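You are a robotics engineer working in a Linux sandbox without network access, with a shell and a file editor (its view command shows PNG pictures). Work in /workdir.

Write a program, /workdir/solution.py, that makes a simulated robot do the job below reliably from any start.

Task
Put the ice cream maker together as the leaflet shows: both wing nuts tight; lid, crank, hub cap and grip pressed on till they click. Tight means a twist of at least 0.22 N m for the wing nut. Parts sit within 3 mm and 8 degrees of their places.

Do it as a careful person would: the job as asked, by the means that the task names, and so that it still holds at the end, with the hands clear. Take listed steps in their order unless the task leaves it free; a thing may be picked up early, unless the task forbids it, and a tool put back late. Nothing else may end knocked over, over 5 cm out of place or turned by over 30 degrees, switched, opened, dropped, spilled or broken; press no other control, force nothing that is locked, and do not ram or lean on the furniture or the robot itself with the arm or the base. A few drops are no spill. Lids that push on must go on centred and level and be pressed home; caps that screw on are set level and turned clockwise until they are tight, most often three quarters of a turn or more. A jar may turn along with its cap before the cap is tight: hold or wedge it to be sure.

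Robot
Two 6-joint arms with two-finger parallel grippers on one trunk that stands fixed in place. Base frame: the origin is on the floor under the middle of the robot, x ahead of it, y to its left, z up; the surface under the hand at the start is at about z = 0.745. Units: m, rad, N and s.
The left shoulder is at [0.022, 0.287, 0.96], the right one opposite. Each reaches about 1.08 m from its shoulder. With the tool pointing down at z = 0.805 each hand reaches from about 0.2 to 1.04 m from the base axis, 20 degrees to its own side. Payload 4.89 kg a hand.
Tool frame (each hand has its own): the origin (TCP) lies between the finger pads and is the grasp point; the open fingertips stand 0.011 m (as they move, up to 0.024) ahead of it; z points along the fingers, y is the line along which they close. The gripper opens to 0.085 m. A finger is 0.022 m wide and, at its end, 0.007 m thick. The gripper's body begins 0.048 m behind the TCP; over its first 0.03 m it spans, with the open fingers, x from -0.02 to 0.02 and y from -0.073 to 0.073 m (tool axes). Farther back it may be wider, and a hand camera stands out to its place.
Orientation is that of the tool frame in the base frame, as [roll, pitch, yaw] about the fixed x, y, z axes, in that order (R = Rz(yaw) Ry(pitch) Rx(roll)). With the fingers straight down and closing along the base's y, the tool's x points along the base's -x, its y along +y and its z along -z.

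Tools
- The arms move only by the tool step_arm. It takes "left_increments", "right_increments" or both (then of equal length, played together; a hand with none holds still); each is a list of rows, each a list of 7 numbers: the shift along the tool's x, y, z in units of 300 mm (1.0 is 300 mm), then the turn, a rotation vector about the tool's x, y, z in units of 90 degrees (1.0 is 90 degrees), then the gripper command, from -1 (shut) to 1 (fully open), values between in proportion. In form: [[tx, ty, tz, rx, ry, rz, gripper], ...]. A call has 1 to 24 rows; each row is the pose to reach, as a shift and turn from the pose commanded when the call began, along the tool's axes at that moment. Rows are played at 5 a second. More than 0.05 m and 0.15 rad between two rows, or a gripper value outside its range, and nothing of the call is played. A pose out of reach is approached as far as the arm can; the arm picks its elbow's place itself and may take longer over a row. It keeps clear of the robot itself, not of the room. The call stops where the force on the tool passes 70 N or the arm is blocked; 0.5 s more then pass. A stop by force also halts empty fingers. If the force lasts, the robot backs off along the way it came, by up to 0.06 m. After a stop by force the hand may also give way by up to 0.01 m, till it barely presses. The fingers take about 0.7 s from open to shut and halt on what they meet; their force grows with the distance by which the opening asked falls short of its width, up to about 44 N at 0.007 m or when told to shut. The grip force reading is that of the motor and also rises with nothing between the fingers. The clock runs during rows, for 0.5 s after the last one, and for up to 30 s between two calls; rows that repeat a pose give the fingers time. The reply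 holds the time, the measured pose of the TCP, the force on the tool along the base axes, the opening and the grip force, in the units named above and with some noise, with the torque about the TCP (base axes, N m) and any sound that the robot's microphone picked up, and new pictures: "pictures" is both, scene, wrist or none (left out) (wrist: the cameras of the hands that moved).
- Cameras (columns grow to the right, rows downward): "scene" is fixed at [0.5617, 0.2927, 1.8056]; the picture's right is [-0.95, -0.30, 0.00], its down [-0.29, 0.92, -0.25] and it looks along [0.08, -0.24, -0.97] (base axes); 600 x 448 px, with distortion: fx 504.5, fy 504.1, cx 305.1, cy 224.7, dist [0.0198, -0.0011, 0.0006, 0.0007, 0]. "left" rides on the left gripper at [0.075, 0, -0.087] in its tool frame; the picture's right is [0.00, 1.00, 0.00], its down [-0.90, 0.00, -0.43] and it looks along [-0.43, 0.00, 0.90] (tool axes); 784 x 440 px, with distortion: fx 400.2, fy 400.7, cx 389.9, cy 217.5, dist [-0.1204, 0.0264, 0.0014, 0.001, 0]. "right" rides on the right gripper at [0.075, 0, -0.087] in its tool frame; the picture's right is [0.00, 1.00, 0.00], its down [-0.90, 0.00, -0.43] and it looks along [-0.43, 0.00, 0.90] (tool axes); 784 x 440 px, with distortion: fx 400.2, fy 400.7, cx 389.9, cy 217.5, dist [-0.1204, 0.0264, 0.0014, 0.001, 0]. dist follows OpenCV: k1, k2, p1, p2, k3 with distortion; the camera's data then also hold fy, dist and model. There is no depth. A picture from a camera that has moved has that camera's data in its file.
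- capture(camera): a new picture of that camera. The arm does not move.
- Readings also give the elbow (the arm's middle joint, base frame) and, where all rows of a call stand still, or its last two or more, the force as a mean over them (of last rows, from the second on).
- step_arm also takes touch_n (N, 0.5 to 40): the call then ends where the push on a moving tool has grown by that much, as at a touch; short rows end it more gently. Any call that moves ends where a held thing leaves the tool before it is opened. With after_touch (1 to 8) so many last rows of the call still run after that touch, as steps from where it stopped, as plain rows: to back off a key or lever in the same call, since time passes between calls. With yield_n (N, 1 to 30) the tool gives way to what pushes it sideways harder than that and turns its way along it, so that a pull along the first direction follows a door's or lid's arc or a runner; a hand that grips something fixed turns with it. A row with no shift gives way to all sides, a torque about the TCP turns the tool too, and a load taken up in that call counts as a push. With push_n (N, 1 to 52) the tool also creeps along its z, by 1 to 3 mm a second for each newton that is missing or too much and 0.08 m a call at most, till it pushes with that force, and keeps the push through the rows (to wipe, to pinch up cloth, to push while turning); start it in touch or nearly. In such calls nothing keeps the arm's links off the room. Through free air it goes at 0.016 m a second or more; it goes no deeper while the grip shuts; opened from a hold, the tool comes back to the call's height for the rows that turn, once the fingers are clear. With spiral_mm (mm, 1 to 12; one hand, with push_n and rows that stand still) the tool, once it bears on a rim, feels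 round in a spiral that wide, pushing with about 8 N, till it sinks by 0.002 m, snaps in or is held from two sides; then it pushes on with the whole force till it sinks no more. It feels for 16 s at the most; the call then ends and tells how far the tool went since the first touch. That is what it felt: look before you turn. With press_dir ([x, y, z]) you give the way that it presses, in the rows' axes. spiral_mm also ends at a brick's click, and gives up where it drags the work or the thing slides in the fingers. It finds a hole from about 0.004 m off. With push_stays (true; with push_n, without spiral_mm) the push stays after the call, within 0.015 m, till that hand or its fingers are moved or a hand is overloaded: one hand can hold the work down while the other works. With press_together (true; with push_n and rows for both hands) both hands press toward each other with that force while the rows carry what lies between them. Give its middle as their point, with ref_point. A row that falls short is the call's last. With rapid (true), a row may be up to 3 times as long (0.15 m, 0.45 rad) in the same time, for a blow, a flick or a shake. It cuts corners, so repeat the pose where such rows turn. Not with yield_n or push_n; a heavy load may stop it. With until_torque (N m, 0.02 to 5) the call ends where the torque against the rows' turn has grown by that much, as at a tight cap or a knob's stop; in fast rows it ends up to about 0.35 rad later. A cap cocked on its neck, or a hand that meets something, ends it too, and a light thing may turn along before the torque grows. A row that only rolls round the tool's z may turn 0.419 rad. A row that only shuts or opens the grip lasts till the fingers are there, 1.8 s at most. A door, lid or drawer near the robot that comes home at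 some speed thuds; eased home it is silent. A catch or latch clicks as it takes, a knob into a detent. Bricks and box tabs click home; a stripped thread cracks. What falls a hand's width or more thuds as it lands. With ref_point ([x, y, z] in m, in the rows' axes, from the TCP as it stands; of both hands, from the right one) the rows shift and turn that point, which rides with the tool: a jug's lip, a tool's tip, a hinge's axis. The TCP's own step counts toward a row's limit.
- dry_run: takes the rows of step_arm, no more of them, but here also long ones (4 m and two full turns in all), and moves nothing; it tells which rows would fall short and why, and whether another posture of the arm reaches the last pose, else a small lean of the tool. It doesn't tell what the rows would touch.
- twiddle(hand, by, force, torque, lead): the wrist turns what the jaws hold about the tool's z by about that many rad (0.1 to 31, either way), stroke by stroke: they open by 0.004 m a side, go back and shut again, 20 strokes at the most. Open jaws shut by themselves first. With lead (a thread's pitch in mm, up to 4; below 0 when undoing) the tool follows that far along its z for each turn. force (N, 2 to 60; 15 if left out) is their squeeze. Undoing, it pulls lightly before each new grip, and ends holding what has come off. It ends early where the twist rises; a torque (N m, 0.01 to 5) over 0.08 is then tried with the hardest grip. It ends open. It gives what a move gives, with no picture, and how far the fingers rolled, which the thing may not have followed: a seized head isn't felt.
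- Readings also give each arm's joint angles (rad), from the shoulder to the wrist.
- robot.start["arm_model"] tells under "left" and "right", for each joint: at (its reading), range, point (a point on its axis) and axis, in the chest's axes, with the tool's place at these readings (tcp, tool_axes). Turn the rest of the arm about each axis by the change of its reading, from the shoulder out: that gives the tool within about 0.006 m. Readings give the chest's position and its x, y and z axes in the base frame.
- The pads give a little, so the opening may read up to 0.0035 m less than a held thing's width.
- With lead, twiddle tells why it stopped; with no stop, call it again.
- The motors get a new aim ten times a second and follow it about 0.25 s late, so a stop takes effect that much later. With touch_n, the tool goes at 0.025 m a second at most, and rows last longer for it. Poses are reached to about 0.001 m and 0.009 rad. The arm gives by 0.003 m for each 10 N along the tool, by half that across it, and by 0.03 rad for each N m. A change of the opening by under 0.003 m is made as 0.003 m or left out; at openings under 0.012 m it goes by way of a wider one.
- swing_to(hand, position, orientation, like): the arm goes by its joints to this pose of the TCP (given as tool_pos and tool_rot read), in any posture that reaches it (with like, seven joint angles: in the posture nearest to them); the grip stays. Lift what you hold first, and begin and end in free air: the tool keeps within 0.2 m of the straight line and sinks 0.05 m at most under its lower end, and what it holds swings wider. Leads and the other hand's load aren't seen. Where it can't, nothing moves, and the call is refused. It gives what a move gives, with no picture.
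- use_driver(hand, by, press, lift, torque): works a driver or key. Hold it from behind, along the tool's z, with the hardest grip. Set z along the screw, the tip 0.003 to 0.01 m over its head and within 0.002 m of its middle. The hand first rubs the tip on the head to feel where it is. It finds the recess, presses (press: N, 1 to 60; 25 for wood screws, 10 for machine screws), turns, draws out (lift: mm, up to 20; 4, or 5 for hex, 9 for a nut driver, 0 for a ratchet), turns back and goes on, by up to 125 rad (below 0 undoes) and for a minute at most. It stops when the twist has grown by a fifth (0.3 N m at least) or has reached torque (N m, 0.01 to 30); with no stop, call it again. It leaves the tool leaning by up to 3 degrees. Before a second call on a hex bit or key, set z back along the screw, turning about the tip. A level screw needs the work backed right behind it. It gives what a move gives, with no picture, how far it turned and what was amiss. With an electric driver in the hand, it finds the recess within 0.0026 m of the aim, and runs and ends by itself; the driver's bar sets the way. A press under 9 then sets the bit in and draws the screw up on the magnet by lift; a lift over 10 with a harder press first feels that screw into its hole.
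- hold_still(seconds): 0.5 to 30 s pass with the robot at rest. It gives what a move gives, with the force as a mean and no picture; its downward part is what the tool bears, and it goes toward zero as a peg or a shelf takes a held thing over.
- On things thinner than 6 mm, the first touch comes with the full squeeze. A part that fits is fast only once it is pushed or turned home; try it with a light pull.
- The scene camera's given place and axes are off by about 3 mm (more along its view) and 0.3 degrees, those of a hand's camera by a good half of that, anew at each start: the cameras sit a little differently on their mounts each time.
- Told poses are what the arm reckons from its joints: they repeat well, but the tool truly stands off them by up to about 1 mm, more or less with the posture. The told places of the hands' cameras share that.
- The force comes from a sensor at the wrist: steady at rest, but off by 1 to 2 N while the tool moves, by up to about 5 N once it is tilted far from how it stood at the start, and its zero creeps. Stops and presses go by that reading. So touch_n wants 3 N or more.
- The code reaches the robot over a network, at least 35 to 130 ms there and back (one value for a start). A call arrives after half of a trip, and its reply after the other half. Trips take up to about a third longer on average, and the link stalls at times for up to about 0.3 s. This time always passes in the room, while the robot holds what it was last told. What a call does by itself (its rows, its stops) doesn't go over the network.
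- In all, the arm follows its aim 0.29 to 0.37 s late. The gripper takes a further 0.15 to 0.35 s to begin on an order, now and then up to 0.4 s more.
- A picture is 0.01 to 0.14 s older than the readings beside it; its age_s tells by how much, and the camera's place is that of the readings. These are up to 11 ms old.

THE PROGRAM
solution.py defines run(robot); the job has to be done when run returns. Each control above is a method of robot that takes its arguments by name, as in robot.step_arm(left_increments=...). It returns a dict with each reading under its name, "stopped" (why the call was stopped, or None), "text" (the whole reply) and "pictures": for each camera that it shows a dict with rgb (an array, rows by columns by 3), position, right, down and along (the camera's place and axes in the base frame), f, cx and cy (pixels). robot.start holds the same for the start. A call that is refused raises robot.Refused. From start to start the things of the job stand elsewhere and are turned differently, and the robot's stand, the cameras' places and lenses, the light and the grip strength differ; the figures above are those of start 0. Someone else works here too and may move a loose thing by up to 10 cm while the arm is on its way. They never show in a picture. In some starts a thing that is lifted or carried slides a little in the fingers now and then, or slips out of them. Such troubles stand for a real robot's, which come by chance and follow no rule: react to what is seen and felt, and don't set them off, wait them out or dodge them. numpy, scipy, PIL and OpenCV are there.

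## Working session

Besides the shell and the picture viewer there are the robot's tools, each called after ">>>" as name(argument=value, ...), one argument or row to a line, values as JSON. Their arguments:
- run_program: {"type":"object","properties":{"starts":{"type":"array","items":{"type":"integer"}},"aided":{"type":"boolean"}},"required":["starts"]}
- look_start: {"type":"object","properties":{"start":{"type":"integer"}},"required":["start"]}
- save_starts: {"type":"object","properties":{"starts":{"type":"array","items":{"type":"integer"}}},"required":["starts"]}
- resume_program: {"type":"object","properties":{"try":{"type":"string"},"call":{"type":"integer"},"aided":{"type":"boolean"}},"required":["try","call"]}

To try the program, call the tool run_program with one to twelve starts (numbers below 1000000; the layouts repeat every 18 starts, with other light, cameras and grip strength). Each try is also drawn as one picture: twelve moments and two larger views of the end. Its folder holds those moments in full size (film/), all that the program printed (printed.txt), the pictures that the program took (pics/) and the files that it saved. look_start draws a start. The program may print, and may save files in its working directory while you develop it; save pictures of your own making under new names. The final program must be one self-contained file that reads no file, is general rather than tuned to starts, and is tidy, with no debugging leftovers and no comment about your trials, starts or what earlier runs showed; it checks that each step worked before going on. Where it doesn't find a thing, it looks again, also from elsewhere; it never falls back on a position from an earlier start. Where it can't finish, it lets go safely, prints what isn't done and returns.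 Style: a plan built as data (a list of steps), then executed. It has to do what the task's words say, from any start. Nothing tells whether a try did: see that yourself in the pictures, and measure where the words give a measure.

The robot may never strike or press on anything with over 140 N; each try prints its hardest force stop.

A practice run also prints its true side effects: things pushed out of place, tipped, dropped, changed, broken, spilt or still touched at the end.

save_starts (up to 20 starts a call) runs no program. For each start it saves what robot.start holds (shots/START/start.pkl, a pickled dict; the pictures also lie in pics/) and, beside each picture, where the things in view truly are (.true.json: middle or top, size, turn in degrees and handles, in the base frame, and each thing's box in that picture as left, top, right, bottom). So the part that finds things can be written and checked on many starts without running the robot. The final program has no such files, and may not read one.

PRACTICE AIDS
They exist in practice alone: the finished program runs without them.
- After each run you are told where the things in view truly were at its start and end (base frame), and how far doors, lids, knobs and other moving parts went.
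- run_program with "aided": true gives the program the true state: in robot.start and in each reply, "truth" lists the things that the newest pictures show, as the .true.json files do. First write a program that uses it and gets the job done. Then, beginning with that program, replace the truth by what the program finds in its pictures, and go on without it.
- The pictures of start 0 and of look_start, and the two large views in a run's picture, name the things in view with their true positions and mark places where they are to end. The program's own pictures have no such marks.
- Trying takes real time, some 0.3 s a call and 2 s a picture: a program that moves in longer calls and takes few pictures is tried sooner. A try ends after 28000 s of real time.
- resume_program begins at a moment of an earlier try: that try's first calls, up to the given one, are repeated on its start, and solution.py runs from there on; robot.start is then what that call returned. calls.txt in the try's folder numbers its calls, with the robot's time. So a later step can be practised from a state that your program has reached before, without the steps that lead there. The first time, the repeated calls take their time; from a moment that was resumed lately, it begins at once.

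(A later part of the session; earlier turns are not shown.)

```bash
cd /workdir; wc -l src/*.py; cat src/g_job.py
```

```text
   109 src/a_base.py
   263 src/b_shapes.py
   260 src/c_vision.py
   316 src/d_search.py
   366 src/e_arm.py
   194 src/f_grasp.py
   615 src/g_job.py
  2123 total


# ---------------------------------------------------------------- the job

SURVEY = ((0.5, 0.1), (0.66, 0.1), (0.82, 0.14), (0.82, 0.42), (0.66, 0.42), (0.5, 0.42))
LEANS = (0, 15, -15, 30, -30)
PROBES = np.vstack([circle(1.5, count=4), circle(3.2, count=7)]) * MM  # where to feel for a hole that was missed
WIGGLE = np.array([turn(Z, 50 * k)[:3, 0] * min(k, 48 - 2 * k) * 0.135 * MM for k in range(1, 25)])  # a spiral, out and in
PITCH = 1.25 * MM
TIGHT, TIGHT_ENOUGH = 0.34, 0.27  # N m: the twist to aim at, and the least to accept; 0.22 is asked for
LAST_ROLL = 150  # degrees of the wrist at which a stroke on a nut ends
CLICKS = ("snap", "click")
ATTEMPTS = 10


def things():
    """All that stands on the table, in groups that look alike, in the order in which they are sought."""
    nut = (Pinch((0, 0, 6.5), 17.8, 3.5, ALONG_Y), Pinch((0, 0, 13), 43, 4, ALONG_X))
    bridge = tuple(Pinch((x, 0, 12), 34, 10, ALONG_Y, LEANS) for x in (0, 35, -35, 70, -70))
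    return [
        [Thing("leaflet", LEAFLET, ("steel",), 2)],
        [Thing("tub", TUB, ("walnut", "red"), 2)],
        [Thing("right board", RAIL_BOARD, ("board",), 2)],
        [Thing("left board", PEG_BOARD, ("board",), 2)],
        [Thing("bridge", BRIDGE, ("red",), 2, bridge),
         Thing("crank", CRANK, ("red",), 1, (Pinch((0, 0, 12), 26, 8, ALONG_Y, LEANS), Pinch((PIN_X, 0, 37), 7, 4, ALONG_X)))],
        [Thing("dasher", DASHER, ("steel",), 2, (Pinch((0, 0, 152), 10, 12, leans=LEANS), Pinch((0, 0, 115), 10, 8))),
         Thing("lid", LID, ("steel",), 0, (Pinch((0, 0, 18), 28, 5, leans=LEANS[:3]),)),
         Thing("can", CAN, ("steel",), 0, (Pinch((0, 0, 92), 76, 12, leans=LEANS),))],
        [Thing("bushing", BUSHING, ("brass",), 0, (Pinch((0, 0, 16.5), 30, 3.5), Pinch((0, 0, 5), 18, 4))),
         Thing("hub cap", CAP, ("brass",), 0, (Pinch((0, 0, 6.5), 22, 3.5),), 0.5)],
        [Thing("grip", GRIP, ("walnut",), 0, (Pinch((0, 0, 36), 26.4, 11, leans=LEANS),), 0.5)],
        [Thing("first wing nut", NUT, ("steel",), 2, nut, 0.36)],
        [Thing("second wing nut", NUT, ("steel",), 2, nut, 0.36)],
    ]


@dataclass(eq=False)
class Step:
    """One part and where it goes; lengths in mm."""
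    part: str
    host: str  # the thing that it goes into or onto
    guide: Shape  # the piece of the host to aim at
    seat: tuple  # x and z of its place in the tub's frame
    entry: float  # how far above that place it can first meet anything
    ledges: dict  # the things that it can catch on, each with the height above its place at which it would
    finish: str = "lay"  # "lay", "click" or "screw"
    top: tuple = ()  # for a click: the height of the face to press on, and how far apart the fingertips are then


class Job:
    def __init__(self, robot):
        self.latest, self.groups = dict(robot.start), things()
        self.room = Room([thing for group in self.groups for thing in group])
        self.named = {thing.name: thing for thing in self.room.things}
        self.tub = self.named["tub"]
        self.hands = [Hand(robot, side, self.room, self.latest) for side in ("left", "right")]
        scene = robot.start["pictures"]["scene"]
        self.overview = View(scene, camera_pose(scene))
        balance([self.overview])
        self.sweeps = 0
        self.misses = 0  # how often in a row the fingers have failed to get hold of a part
        self.fast = set()  # the steps whose parts have clicked or are tight

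    @property
    def assembly(self):
        return [thing for thing in self.room.things if thing is self.tub or thing.fitted is not None]

    def use(self, hand):
        """Get the other hand out of this one's way."""
        for other in self.hands:
            if other is not hand:
                other.park()
        return hand

    def hands_for(self, thing):
        return sorted(self.hands, key=lambda hand: norm((thing.middle - hand.base)[:2]))

    # ---- finding things

    def sweep(self, hand):
        """Pictures of one side of the table; each sweep takes them from other places."""
        yaw, (dx, dz) = (0, 35, -35)[self.sweeps % 3], ((0, 0), (0.04, -0.03), (-0.04, -0.02))[self.sweeps % 3]
        self.use(hand)
        views = []
        for x, y in SURVEY:
            hand.travel(hand.raised(shift(x + dx, 0.02 + y * hand.sign, 1.08 + dz) @ turn(Z, yaw * hand.sign) @ DOWN, 0))
            views.append(hand.look())
        if not self.sweeps:
            hand.calibrate(views)
        return views

    def find_tub(self, views):
        """Measure the tub where it stood; if it isn't there, seek it all over the table."""
        before = self.tub.pose
        fit = before is not None and self.fit_tub(views)
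        if not fit or fit.share < 0.4:
            for thing in self.assembly:
                thing.pose = None
            shape = TUB if self.named["bridge"].fitted is None else SPANNED_TUB
            fit = self.room.search(replace(self.tub, shape=shape), views)[1]
        if not fit and before is None:
            raise Trouble("the tub can't be found")
        self.move_tub(fit.pose if fit else before)
        if self.named["can"].fitted is None:
            self.move_tub(label_side(self.tub.pose, views, self.room.bodies([self.tub])))
        else:
            self.move_tub(min((self.tub.pose @ half for half in HALF_TURNS), key=lambda at: gap(at, before)[1]))

    def find_boards(self, views):
        """Find the two boards; each has its pegs on the same side of it."""
        boards = [self.named["right board"], self.named["left board"]]
        self.room.survey([[board] for board in boards], views)
        found = [board.pose for board in boards]
        if all(at is not None for at in found):
            found.sort(key=lambda at: at[1, 3])
        for board, at in zip(boards, found):
            if at is not None:
                board.pose = shift(*at[:2, 3], TABLE) @ turn(Z, heading(at[:3, 0]) % 180 - 180)

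    def survey(self):
        """Look the whole table over, and find the tub and all loose parts afresh."""
        views = [view for hand in self.hands for view in self.sweep(hand)]
        self.sweeps += 1
        self.room.find_table(views)
        for thing in self.room.things:
            if thing.loose and thing.fitted is None:
                thing.pose = None
        self.room.survey([[self.named["leaflet"]]], [*views, self.overview])
        self.find_tub(views)
        self.find_boards(views)
        self.room.survey([group for group in self.groups if group[0].loose], views, tries=min(3 * self.sweeps, 9))

    def locate(self, thing):
        """Measure from close by how a loose part lies; look farther afield if it isn't there."""
        earlier, surveys = [], 0
        for attempt in range(8):
            if thing.pose is None and surveys < 3:
                self.survey()
                surveys += 1
            if thing.pose is None:
                continue
            marks = carry(thing.pose, thing.shape.outposts(20))
            marks[:, 2] = np.maximum(marks[:, 2], BOARD + 0.005)
            views = []
            for hand in self.hands_for(thing):
                with contextlib.suppress(Trouble):
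                    views = views or self.use(hand).look_round(marks, 0.16 + thing.shape.radius, 3, skip=[thing], avoid=earlier)
            fit = views and self.room.search(thing, views, near=thing.middle)[1]
            fit = fit and self.room.polish(thing, fit.pose, views)
            if fit and fit.share > thing.plain and min(fit.shares) > 0.6 * thing.plain:
                thing.pose = fit.pose
                return
            fit = views and not earlier and self.room.search(thing, views)[1]
            thing.pose, earlier = (fit.pose, views) if fit else (None, [])
        raise Lost(f"the {thing.name} can't be found")

    # ---- measuring the ice cream maker

    def move_tub(self, at):
        """Reckon the tub to stand here, with all that sits in it."""
        self.tub.pose = level(at)
        self.tub.pose[2, 3] = np.clip(at[2, 3], TABLE - 1.5 * MM, TABLE + 1.5 * MM)
        for thing in self.assembly:
            if thing is not self.tub:
                thing.pose = self.tub.pose @ thing.fitted

    def mount(self, thing, at):
        thing.pose, thing.fitted = at, inv(self.tub.pose) @ at

    def seat(self, step, host=None):
        """The pose in which a step's part is to end, centred on its host or on another thing."""
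        at = carry(self.named[host or step.host].pose, np.array([[step.seat[0] * MM, 0, 0]]))[0]
        return pose(self.tub.pose[:3, :3], (*at[:2], self.tub.pose[2, 3] + step.seat[1] * MM))

    def fit_tub(self, views, offset=(0, 0)):
        start = shift(*offset, 0) @ self.tub.pose
        return refine(TUB, start, views, self.room.bodies([self.tub]), (4, 4, 1, 0.003, 0.003, 2), start)

    def inspect(self, hand, step, count=3, avoid=()):
        """Look at a step's place from several sides, and measure the tub and the piece to aim at."""
        host = self.named[step.host]
        for _ in range(3):
            guide = carry(host.pose, step.guide.hull)
            radius = max(norm((guide - guide.mean(0))[:, :2]).max(), 0.02)
            marks = np.c_[guide.mean(0)[:2] + circle(radius, count=12), np.full(12, guide[:, 2].max() + 0.004)]
            views = self.use(hand).look_round(marks, 0.15 + radius, count, avoid=avoid,
                                              skip=self.assembly + [self.named[step.part]])
            fit = self.fit_tub(views)
            if fit.share < 0.42:
                fit = max(fit, *[self.fit_tub(views, offset) for offset in circle(0.008, count=6)], key=lambda f: f.share)
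            if fit.share > 0.3:
                self.move_tub(fit.pose)
                self.sight(step, views)
                return views
            self.survey()
        raise Trouble("the tub can't be measured")

    def sight(self, step, views):
        host = self.named[step.host]
        give = (1.5, 1.5, 0.003, 0.003, 0.003, 0.7 if step.guide is STUDS else 0.003)
        fit = refine(step.guide, host.pose, views, self.room.bodies(), give, blurs=(3, 2, 1.3, 1, 0.8))
        if fit.share > 0.3 and max(fit.seen) > 0.2:
            self.move_tub(fit.pose) if host is self.tub else self.mount(host, level(fit.pose))
        return fit

    def at_place(self, step, at, within=0.02):
        """Whether a pose of a step's part is about over its place."""
        return at is not None and norm((at - self.seat(step))[:2, 3]) < within

    def engaged(self, step, at):
        """Whether a step's part in this pose is past all that it could catch on."""
        return self.at_place(step, at, 0.005) and (at - self.seat(step))[2, 3] < (min(step.ledges.values()) - 1) * MM

    def seated(self, step, at):
        off, alike = inv(self.seat(step)) @ at, self.named[step.part].alike
        period = 360 / alike if alike and step.finish != "screw" else 1
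        askew = abs((heading(off[:3, 0]) + period / 2) % period - period / 2)
        return norm(off[:3, 3]) < 2.7 * MM and max(tilt(off), askew) < 6

    def examine(self, step, views):
        """The best fit of a part that is in or on its place."""
        thing, seat = self.named[step.part], self.seat(step)
        spin = heading(thing.pose[:3, 0]) - heading(seat[:3, 0])
        spins = range(0, 180, 20) if step.finish == "screw" and step not in self.fast else [0]
        starts = [shift(0, 0, up * MM) @ seat @ turn(Z, spin + more) for up in (0, 5, *step.ledges.values()) for more in spins]
        fits = [refine(thing.shape, start, views, self.room.bodies([thing]), (2, 2, 2, 2, 2, 5))
                for start in [*starts, thing.pose]]
        return max(fits, key=lambda fit: fit.share + 0.05 * (fit is fits[0]))

    def check(self, hand, step):
        """See how a part sits that was left at its place; if it isn't plain to see, go by how it was felt to sit."""
        thing, views = self.named[step.part], []
        for count in (2, 3):
            views = self.inspect(hand, step, count, views)
            fit = self.examine(step, views)
            seen = fit.share > 0.8 * thing.plain
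            if seen and self.seated(step, fit.pose):
                break
        if seen:
            self.mount(thing, fit.pose)
        elif not self.engaged(step, thing.pose):
            thing.pose = thing.fitted = None

    def gauge(self, hand, hold, view):
        """See in a picture whether the part has slid down or swung in the fingers, and reckon with it if so."""
        thing, tool = hand.load, view.eye @ inv(hand.lens.eye)
        bare = copy.copy(view)
        bare.riders = view.riders[:-1]
        believed, down = tool @ hand.held_at, unit(tool[2, 1] * tool[:3, 1] - Z)
        pivot = pose(np.c_[np.cross(tool[:3, 1], down), tool[:3, 1], down], carry(believed, np.array([hold.pinch.at]) * MM)[0])
        lever = carry(inv(pivot) @ believed, thing.shape.middle[None])[0, 0]
        swings = (0, -8, -16, -28) if abs(lever) > 0.015 else (0,)
        fits = [refine(thing.shape, pivot @ shift(0, 0, slid * MM) @ turn(Y, swung * np.sign(lever)) @ inv(pivot) @ believed,
                       [bare], self.room.bodies(), (0.05, 0.05, 3, 0.02, 5 if thing.shape.radius > 0.04 else 0.02, 0.02), pivot)
                for slid in np.arange(0, min(thing.shape.radius / MM / 2, 34), 4) for swung in swings]
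        best = max(fits, key=lambda fit: fit.share + 0.08 * (fit is fits[0]))
        moved = inv(pivot) @ best.pose @ inv(believed) @ pivot
        if best.share > max(thing.plain, 0.42) and best.seen[0] > 0.3 and (moved[2, 3] > 2.2 * MM or tilt(moved) > 3):
            hand.held_at = inv(tool) @ best.pose
        return best

    # ---- picking up and putting down

    def take(self, hand, thing, hold):
        """Close the fingers on a part."""
        tool = thing.pose @ inv(hold.at)
        self.use(hand).grip(hold.opening)
        hand.travel(tool @ shift(0, 0, -0.05))
        fit = refine(thing.shape, thing.pose, [hand.look()], self.room.bodies([thing]), (1, 1, 0.3, 0.5, 0.5, 1),
                     blurs=(2, 1.3, 0.8))
        if fit.seen[0] > 0.3 and fit.share < 0.55 * thing.plain and thing.fitted is None:
            thing.pose = None
            raise Trouble(f"the {thing.name} has moved")
        self.misses += 1
        for back, speed in ((0.008, 0.025), (0, 0.015)):
            stopped = hand.slide(tool @ shift(0, 0, -back), speed, touch_n=5)
            if stopped and gap(hand.tool, tool)[0] > 0.0025:
                raise Trouble(f"the fingers met something on their way to the {thing.name}")
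        if hold.grazes:
            growth = fingertip(hold.pinch.width * MM) - fingertip(hold.opening)
            if not stopped:
                hand.slide(shift(0, 0, -3 * MM) @ hand.tool @ shift(0, 0, growth), 0.004, touch_n=3)
< truncated lines 293-318 >
...and, goal @ inv(hand.held_at))
        hand.let_go()

    def hold_to_fit(self, step, pinches):
        """The hand and the hold with which a step's part can go straight to its place, if there are such."""
        thing = self.named[step.part]
        spins = range(0, 360, 15 if step.finish == "screw" or not thing.alike else 360 // thing.alike)
        goals = np.array([self.seat(step) @ turn(Z, spin) for spin in spins])
        choices = [hold for pinch in pinches for hold in fitting_holds(pinch)]
        for hand in self.hands_for(thing):
            hold = tilt(thing.pose) < 25 and best_hold(hand, thing, choices, goals, 0, (step.entry + 15) * MM)
            if hold:
                return hand, hold
        return None

    def hold_to_stand(self, step, last=False):
        """The hand and the hold with which a step's part is best set on a free spot, from which it can go on."""
        thing = self.named[step.part]
        lying = thing.pose

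        def suits(goal):
            thing.pose = goal if not 15 < tilt(goal) < 30 else level(goal)
            fits = self.hold_to_fit(step, thing.pinches[:1]) if tilt(goal) < 30 else self.hold_to_stand(step, True)
            thing.pose = lying
            return fits

        choices = [hold for pinch in thing.pinches for hold in lifting_holds(pinch, lying)]
        goals, costs = resting_goals(self.room, thing, lying[2, :3], 2 if last else 6)
        if last:
            better = np.array([tilt(goal) < tilt(lying) - 25 for goal in goals], bool)
            goals, costs = goals[better], costs[better]
        ways = [(hand, best_hold(hand, thing, choices, goals, costs, 0.03, None if last else suits)) for hand in self.hands]
        return min((way for way in ways if way[1]), key=lambda way: way[1].cost, default=None)

    def stand_up(self, step):
        """Move a part to a free spot, and turn it as nearly upright as one hold allows; tells whether there is a way."""
        hand, hold = self.hold_to_stand(step) or (None, None)
        if hold:
            self.take(hand, self.named[step.part], hold)
            self.lift(hand)
            self.set_down(hand, hold.goal, hold)
        return bool(hold)

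    def drag(self, thing):
        """Set the fingertips on a part that they can't get round, and draw it into the open."""
        self.misses = 0
        for hand in self.hands_for(thing):
            tool, way = best_drag(hand, thing) or (None, None)
            if tool is not None:
                self.use(hand).grip(0)
                hand.travel(shift(0, 0, 0.025) @ tool)
                self.land(hand, tool)
                hand.bear_down(4, np.outer(np.linspace(0, 1, 16), way))
                thing.pose = shift(way) @ thing.pose
                hand.let_go()
                return
        raise Trouble(f"the fingers can't get at the {thing.name}")

    def prepare(self, step, started):
        """Find a step's part, and stand it up if need be; gives the hand and the hold to fit it with."""
        thing = self.named[step.part]
        for _ in range(6):
            if thing.fitted is None:
                self.locate(thing)
            if not thing.alike:
                thing.pose = thing.pose @ turn(Z, heading(thing.pose[2, :2]))
            awkward = self.misses > 1 and thing.fitted is None
            choice = not awkward and self.hold_to_fit(step, thing.pinches[1:] if started else thing.pinches[:1])
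            if choice:
                return choice
            if awkward or not self.stand_up(step):
                self.drag(thing)
        raise Trouble(f"the {thing.name} won't stand")

    # ---- fitting

    def height(self, hand, step):
        """How far the held part is above its place, in mm."""
        return ((hand.tool @ hand.held_at)[2, 3] - self.seat(step)[2, 3]) / MM

    def hover(self, hand, hold, step):
        """Bring the held part over its place; gives its pose in that place."""
        goal = pose(hold.goal[:3, :3], self.seat(step)[:3, 3])
        if hand.load.alike and step.finish != "screw":
            goal = min((self.seat(step) @ half for half in HALF_TURNS), key=lambda at: gap(at, goal)[1])
        hand.travel(shift(0, 0, (step.entry + 14) * MM) @ goal @ inv(hand.held_at))
        view = hand.look()
        self.gauge(hand, hold, view)
        fit = self.fit_tub([view])
        if fit.seen[0] > 0.3 and (fit.share < 0.2 or fit.share > 0.4 and gap(fit.pose, self.tub.pose)[0] > 0.005):
            raise Trouble("the tub has moved")
        hand.settle(shift(0, 0, (step.entry + 7) * MM) @ goal @ inv(hand.held_at))
        return goal

    def lower(self, hand, goal, height, speed=0.008):
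        """Take the held part to a height in mm over a pose; tells whether it touched something on the way."""
        return hand.slide(shift(0, 0, height * MM) @ goal @ inv(hand.held_at), speed, touch_n=4)

    def feel_top(self, hand, goal, step, top):
        """Touch the stud with the nut's rim, to learn just how far the nut stands out of the fingers."""
        aside = shift(5 * MM * hand.tool[:3, 1]) @ goal
        hand.slide(shift(0, 0, (top + 5) * MM) @ aside @ inv(hand.held_at))
        if not self.lower(hand, aside, top - 5, 0.005):
            raise Trouble(f"the {step.part} doesn't meet its stud")
        hand.held_at = inv(hand.tool) @ shift(0, 0, (top - self.height(hand, step)) * MM) @ hand.tool @ hand.held_at
        hand.slide(shift(0, 0, 3 * MM) @ hand.tool)

    def catches(self, hand, goal, step, ledge):
        """Lower the held part from just over a ledge, and tell whether it is held up there."""
        past = ledge - (1.7 if step.finish == "screw" else 3.5)
        if not self.lower(hand, goal, ledge + 3, 0.025):
            hand.settle(shift(0, 0, (ledge + 3) * MM) @ goal @ inv(hand.held_at))
        hand.tare()
        self.lower(hand, goal, past - 2)
        if self.height(hand, step) > past:
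            hand.bear_down(5 if step.guide is STUDS else 7)
        if self.height(hand, step) > past and step.guide is not CAN:
            hand.bear_down(4, WIGGLE)
        return self.height(hand, step) > past

    def pass_ledge(self, hand, goal, step, ledge):
        """Get the held part past a ledge, feeling round for the hole if need be; gives its pose in its place."""
        aim = goal
        for probe in PROBES:
            if not self.catches(hand, aim, step, ledge):
                hand.ease()
                return aim if step.guide is CAN else pose(aim[:3, :3], (*(hand.tool @ hand.held_at)[:2, 3], aim[2, 3]))
            aim = shift(-0.7 * MM * unit(hand.contact)) @ aim if step.guide is CAN else shift(*probe, 0) @ goal
            hand.slide(shift(0, 0, 3 * MM) @ hand.tool)
            self.lower(hand, aim, self.height(hand, step), 0.025)
        raise Trouble(f"the {step.part} won't go into its place")

    def insert(self, hand, goal, step):
        """Lower the held part into its place by touch."""
        for name, ledge in step.ledges.items():
            goal = pose(goal[:3, :3], self.seat(step, name)[:3, 3])
            if step.finish == "screw":
                self.feel_top(hand, goal, step, ledge)
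            goal = self.pass_ledge(hand, goal, step, ledge)
        if step.finish != "screw" and self.height(hand, step) > 7:
            self.lower(hand, goal, 6, 0.025)
        if step.finish != "screw":
            self.lower(hand, goal, -15)

    def lay(self, hand, step):
        for newtons in (6, 14, 25, 40):
            if self.height(hand, step) > 1.6:
                hand.bear_down(newtons, WIGGLE / 2)

    def press(self, hand, forces):
        """Push down harder and harder till the part clicks; tells whether it did."""
        for newtons in forces:
            if not any(sound in hand.sounds for sound in CLICKS):
                hand.bear_down(newtons)
        return any(sound in hand.sounds for sound in CLICKS)

    def click(self, hand, step):
        """Press the part home: in the fingers if that is easy, else with the fingertips on its top."""
        thing, at = hand.load, hand.tool @ hand.held_at
        if not self.press(hand, (12, 22)):
            height, apart = step.top
            hand.let_go()
            hand.grip(apart * MM)
            thing.pose, top = at, carry(at, np.array([[0, 0, height * MM]]))[0]
            tools = [reach_for((turned @ hand.tool)[:3, :3], top, apart, 0) for turned in (swing(hand.tool[:3, 2], -Z), np.eye(4))]
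            tool = tools[0 if hand.reaches(tools[0], shift(0, 0, 0.04) @ tools[0]) else 1]
            hand.slide(shift(0, 0, 0.03) @ tool, 0.05)
            self.land(hand, tool)
            if not self.press(hand, (25, 36, 45, 52, 52)):
                raise Trouble(f"the {step.part} didn't click")
        self.fast.add(step)

    def regrip(self, hand, at):
        """Open the fingers, turn them back, and take the nut by the ends of its wings; at is where it stands."""
        nut = hand.unload()
        back = 180 if hand.width > 0.02 else 270 if np.degrees(hand.roll) > 270 - LAST_ROLL else 90
        hand.grip(0.058)
        hand.twist(-back, 23)
        hand.held_at = next(fitting_holds(nut.pinches[1])).at
        hand.settle(pose(level(hand.tool @ hand.held_at)[:3, :3], at) @ inv(hand.held_at))
        hand.tare()
        hand.grip(0)
        if abs(hand.width - nut.pinches[1].width * MM) > 3.5 * MM:
            hand.grip(0.058)
            raise Trouble(f"the fingers didn't close on the {nut.name} as they should")
        hand.load, hand.held_width, nut.pose = nut, hand.width, None
        hand.ease()

    def tighten(self, hand):
        """Twist the nut on by little steps while it resists; tells whether it is tight."""
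        twists = []
        while np.degrees(hand.roll) < LAST_ROLL + 16 and (len(twists) < 8 or twists[-1] > 0.09):
            hand.twist(3, 1.5)
            twists.append(hand.resistance)
            stalled = len(twists) > 5 and twists[-6] > max(0.12, twists[-1] - 0.03)
            if twists[-1] > TIGHT or stalled and twists[-1] > TIGHT_ENOUGH:
                return True
            if stalled:
                raise Trouble("the tub turns along with the nut")
        return False

    def stroke(self, hand, **options):
        """Turn the nut till the wrist is at its end; tells whether it is tight."""
        for _ in range(12):
            left = LAST_ROLL - np.degrees(hand.roll)
            if left < 5:
                break
            if (hand.resistance > 0.12 or hand.twist(min(left, 95), 8, until_torque=0.1, **options)) and self.tighten(hand):
                return True
            hand.ease()
        return False

    def screw(self, hand, step):
        """Start the nut under a light push, then turn it down by half turns."""
        hand.bear_down(3)
        height = self.height(hand, step) * MM
        for count in range(24):
            start, roll = hand.tool[:2, 3], hand.roll
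            if self.stroke(hand, **({"push_n": 3} if count < 2 else {})):
                self.fast.add(step)
                return
            height = max(height - PITCH * (hand.roll - roll) / (2 * np.pi), 0)
            self.regrip(hand, (*(start + hand.tool[:2, 3]) / 2, self.seat(step)[2, 3] + height))
        raise Trouble(f"the {step.part} doesn't get tight")

    # ---- a whole step

    def fit(self, step):
        """Do a step, or what is left of it."""
        thing = self.named[step.part]
        if self.tub.pose is None:
            self.survey()
        if thing.fitted is not None and self.done(self.hands_for(thing)[0], step):
            return
        started = step.finish == "screw" and self.engaged(step, thing.pose)
        hand, hold = self.prepare(step, started)
        if thing.fitted is None:
            self.inspect(hand, step)
        self.take(hand, thing, hold)
        hand.sounds = ""
        if not started:
            self.lift(hand)
            self.insert(hand, self.hover(hand, hold, step), step)
        getattr(self, step.finish)(hand, step)
        hand.let_go()
        self.mount(thing, thing.pose)
        if not self.done(hand, step):
            raise Trouble(f"the {step.part} isn't in its place")

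    def done(self, hand, step):
        """Whether a step's part is home: seen in its place, and clicked or tight where it has to be."""
        thing = self.named[step.part]
        self.check(hand, step)
        if thing.pose is None or not (self.seated(step, thing.pose) if step.finish == "lay" else step in self.fast):
            return False
        self.mount(thing, level(pose(thing.pose[:3, :3], (*thing.pose[:2, 3], self.seat(step)[2, 3]))))
        return True

    def recover(self, step):
        """Put down what is held, and get the hands up and clear."""
        thing = self.named[step.part]
        for hand in self.hands:
            with contextlib.suppress(Trouble):
                if hand.load and not self.engaged(step, hand.tool @ hand.held_at):
                    self.set_down(hand, hand.taken_from)
            with contextlib.suppress(Trouble):
                if hand.load:
                    hand.slide(shift(0, 0, TABLE - hand.tool[2, 3]) @ hand.tool, 0.025, touch_n=4)
            with contextlib.suppress(Trouble):
                if hand.tool[2, 3] < 1.04 or hand.jaw < 1:
                    hand.let_go()
                    hand.play(hand.way(hand.tool, hand.raised(hand.tool, 1.06)))
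        if self.at_place(step, thing.pose):
            self.mount(thing, thing.pose)
        elif thing.pose is not None and self.room.distance(carry(thing.pose, thing.shape.hull), [thing]).min() > 0.008:
            thing.pose = None


PLAN = [
    Step("can", "tub", TUB, (0, 16), 135, {"tub": 13}),
    Step("dasher", "can", CAN, (0, 20), 101, {"can": 101}),
    Step("lid", "dasher", SHAFT, (0, 113), 79, {"dasher": 71, "can": 8}, "click", (24, 16)),
    Step("bridge", "tub", STUDS, (0, 140), 52, {"tub": 23}),
    Step("bushing", "dasher", SHAFT, (0, 140), 52, {"dasher": 52, "bridge": 12}),
    Step("first wing nut", "tub", FORE_STUD, (STUD_X, 152), 11, {"tub": 11}, "screw"),
    Step("second wing nut", "tub", HIND_STUD, (-STUD_X, 152), 11, {"tub": 11}, "screw"),
    Step("crank", "dasher", SHAFT, (0, 161), 31, {"dasher": 31}, "click", (21.6, 15)),
    Step("hub cap", "dasher", SHAFT, (0, 182.6), 10, {"dasher": 9.4}, "click", (18, 0)),
    Step("grip", "crank", PIN, (PIN_X, 182.6), 24.5, {"crank": 24.4}, "click", (50, 0)),
]


def run(robot):
    job, left = Job(robot), list(PLAN)
    attempts = ATTEMPTS
    while left and attempts:
        try:
            job.fit(left[0])
            left, attempts = left[1:], ATTEMPTS
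        except Trouble as trouble:
            print(f"{left[0].part}: {trouble}")
            job.recover(left[0])
            attempts = 0 if isinstance(trouble, Lost) else attempts - 1
    for hand in job.hands:
        with contextlib.suppress(Trouble):
            hand.park()
    print("Not done: " + ", ".join(step.part for step in left) if left else "The ice cream maker is put together.")
```

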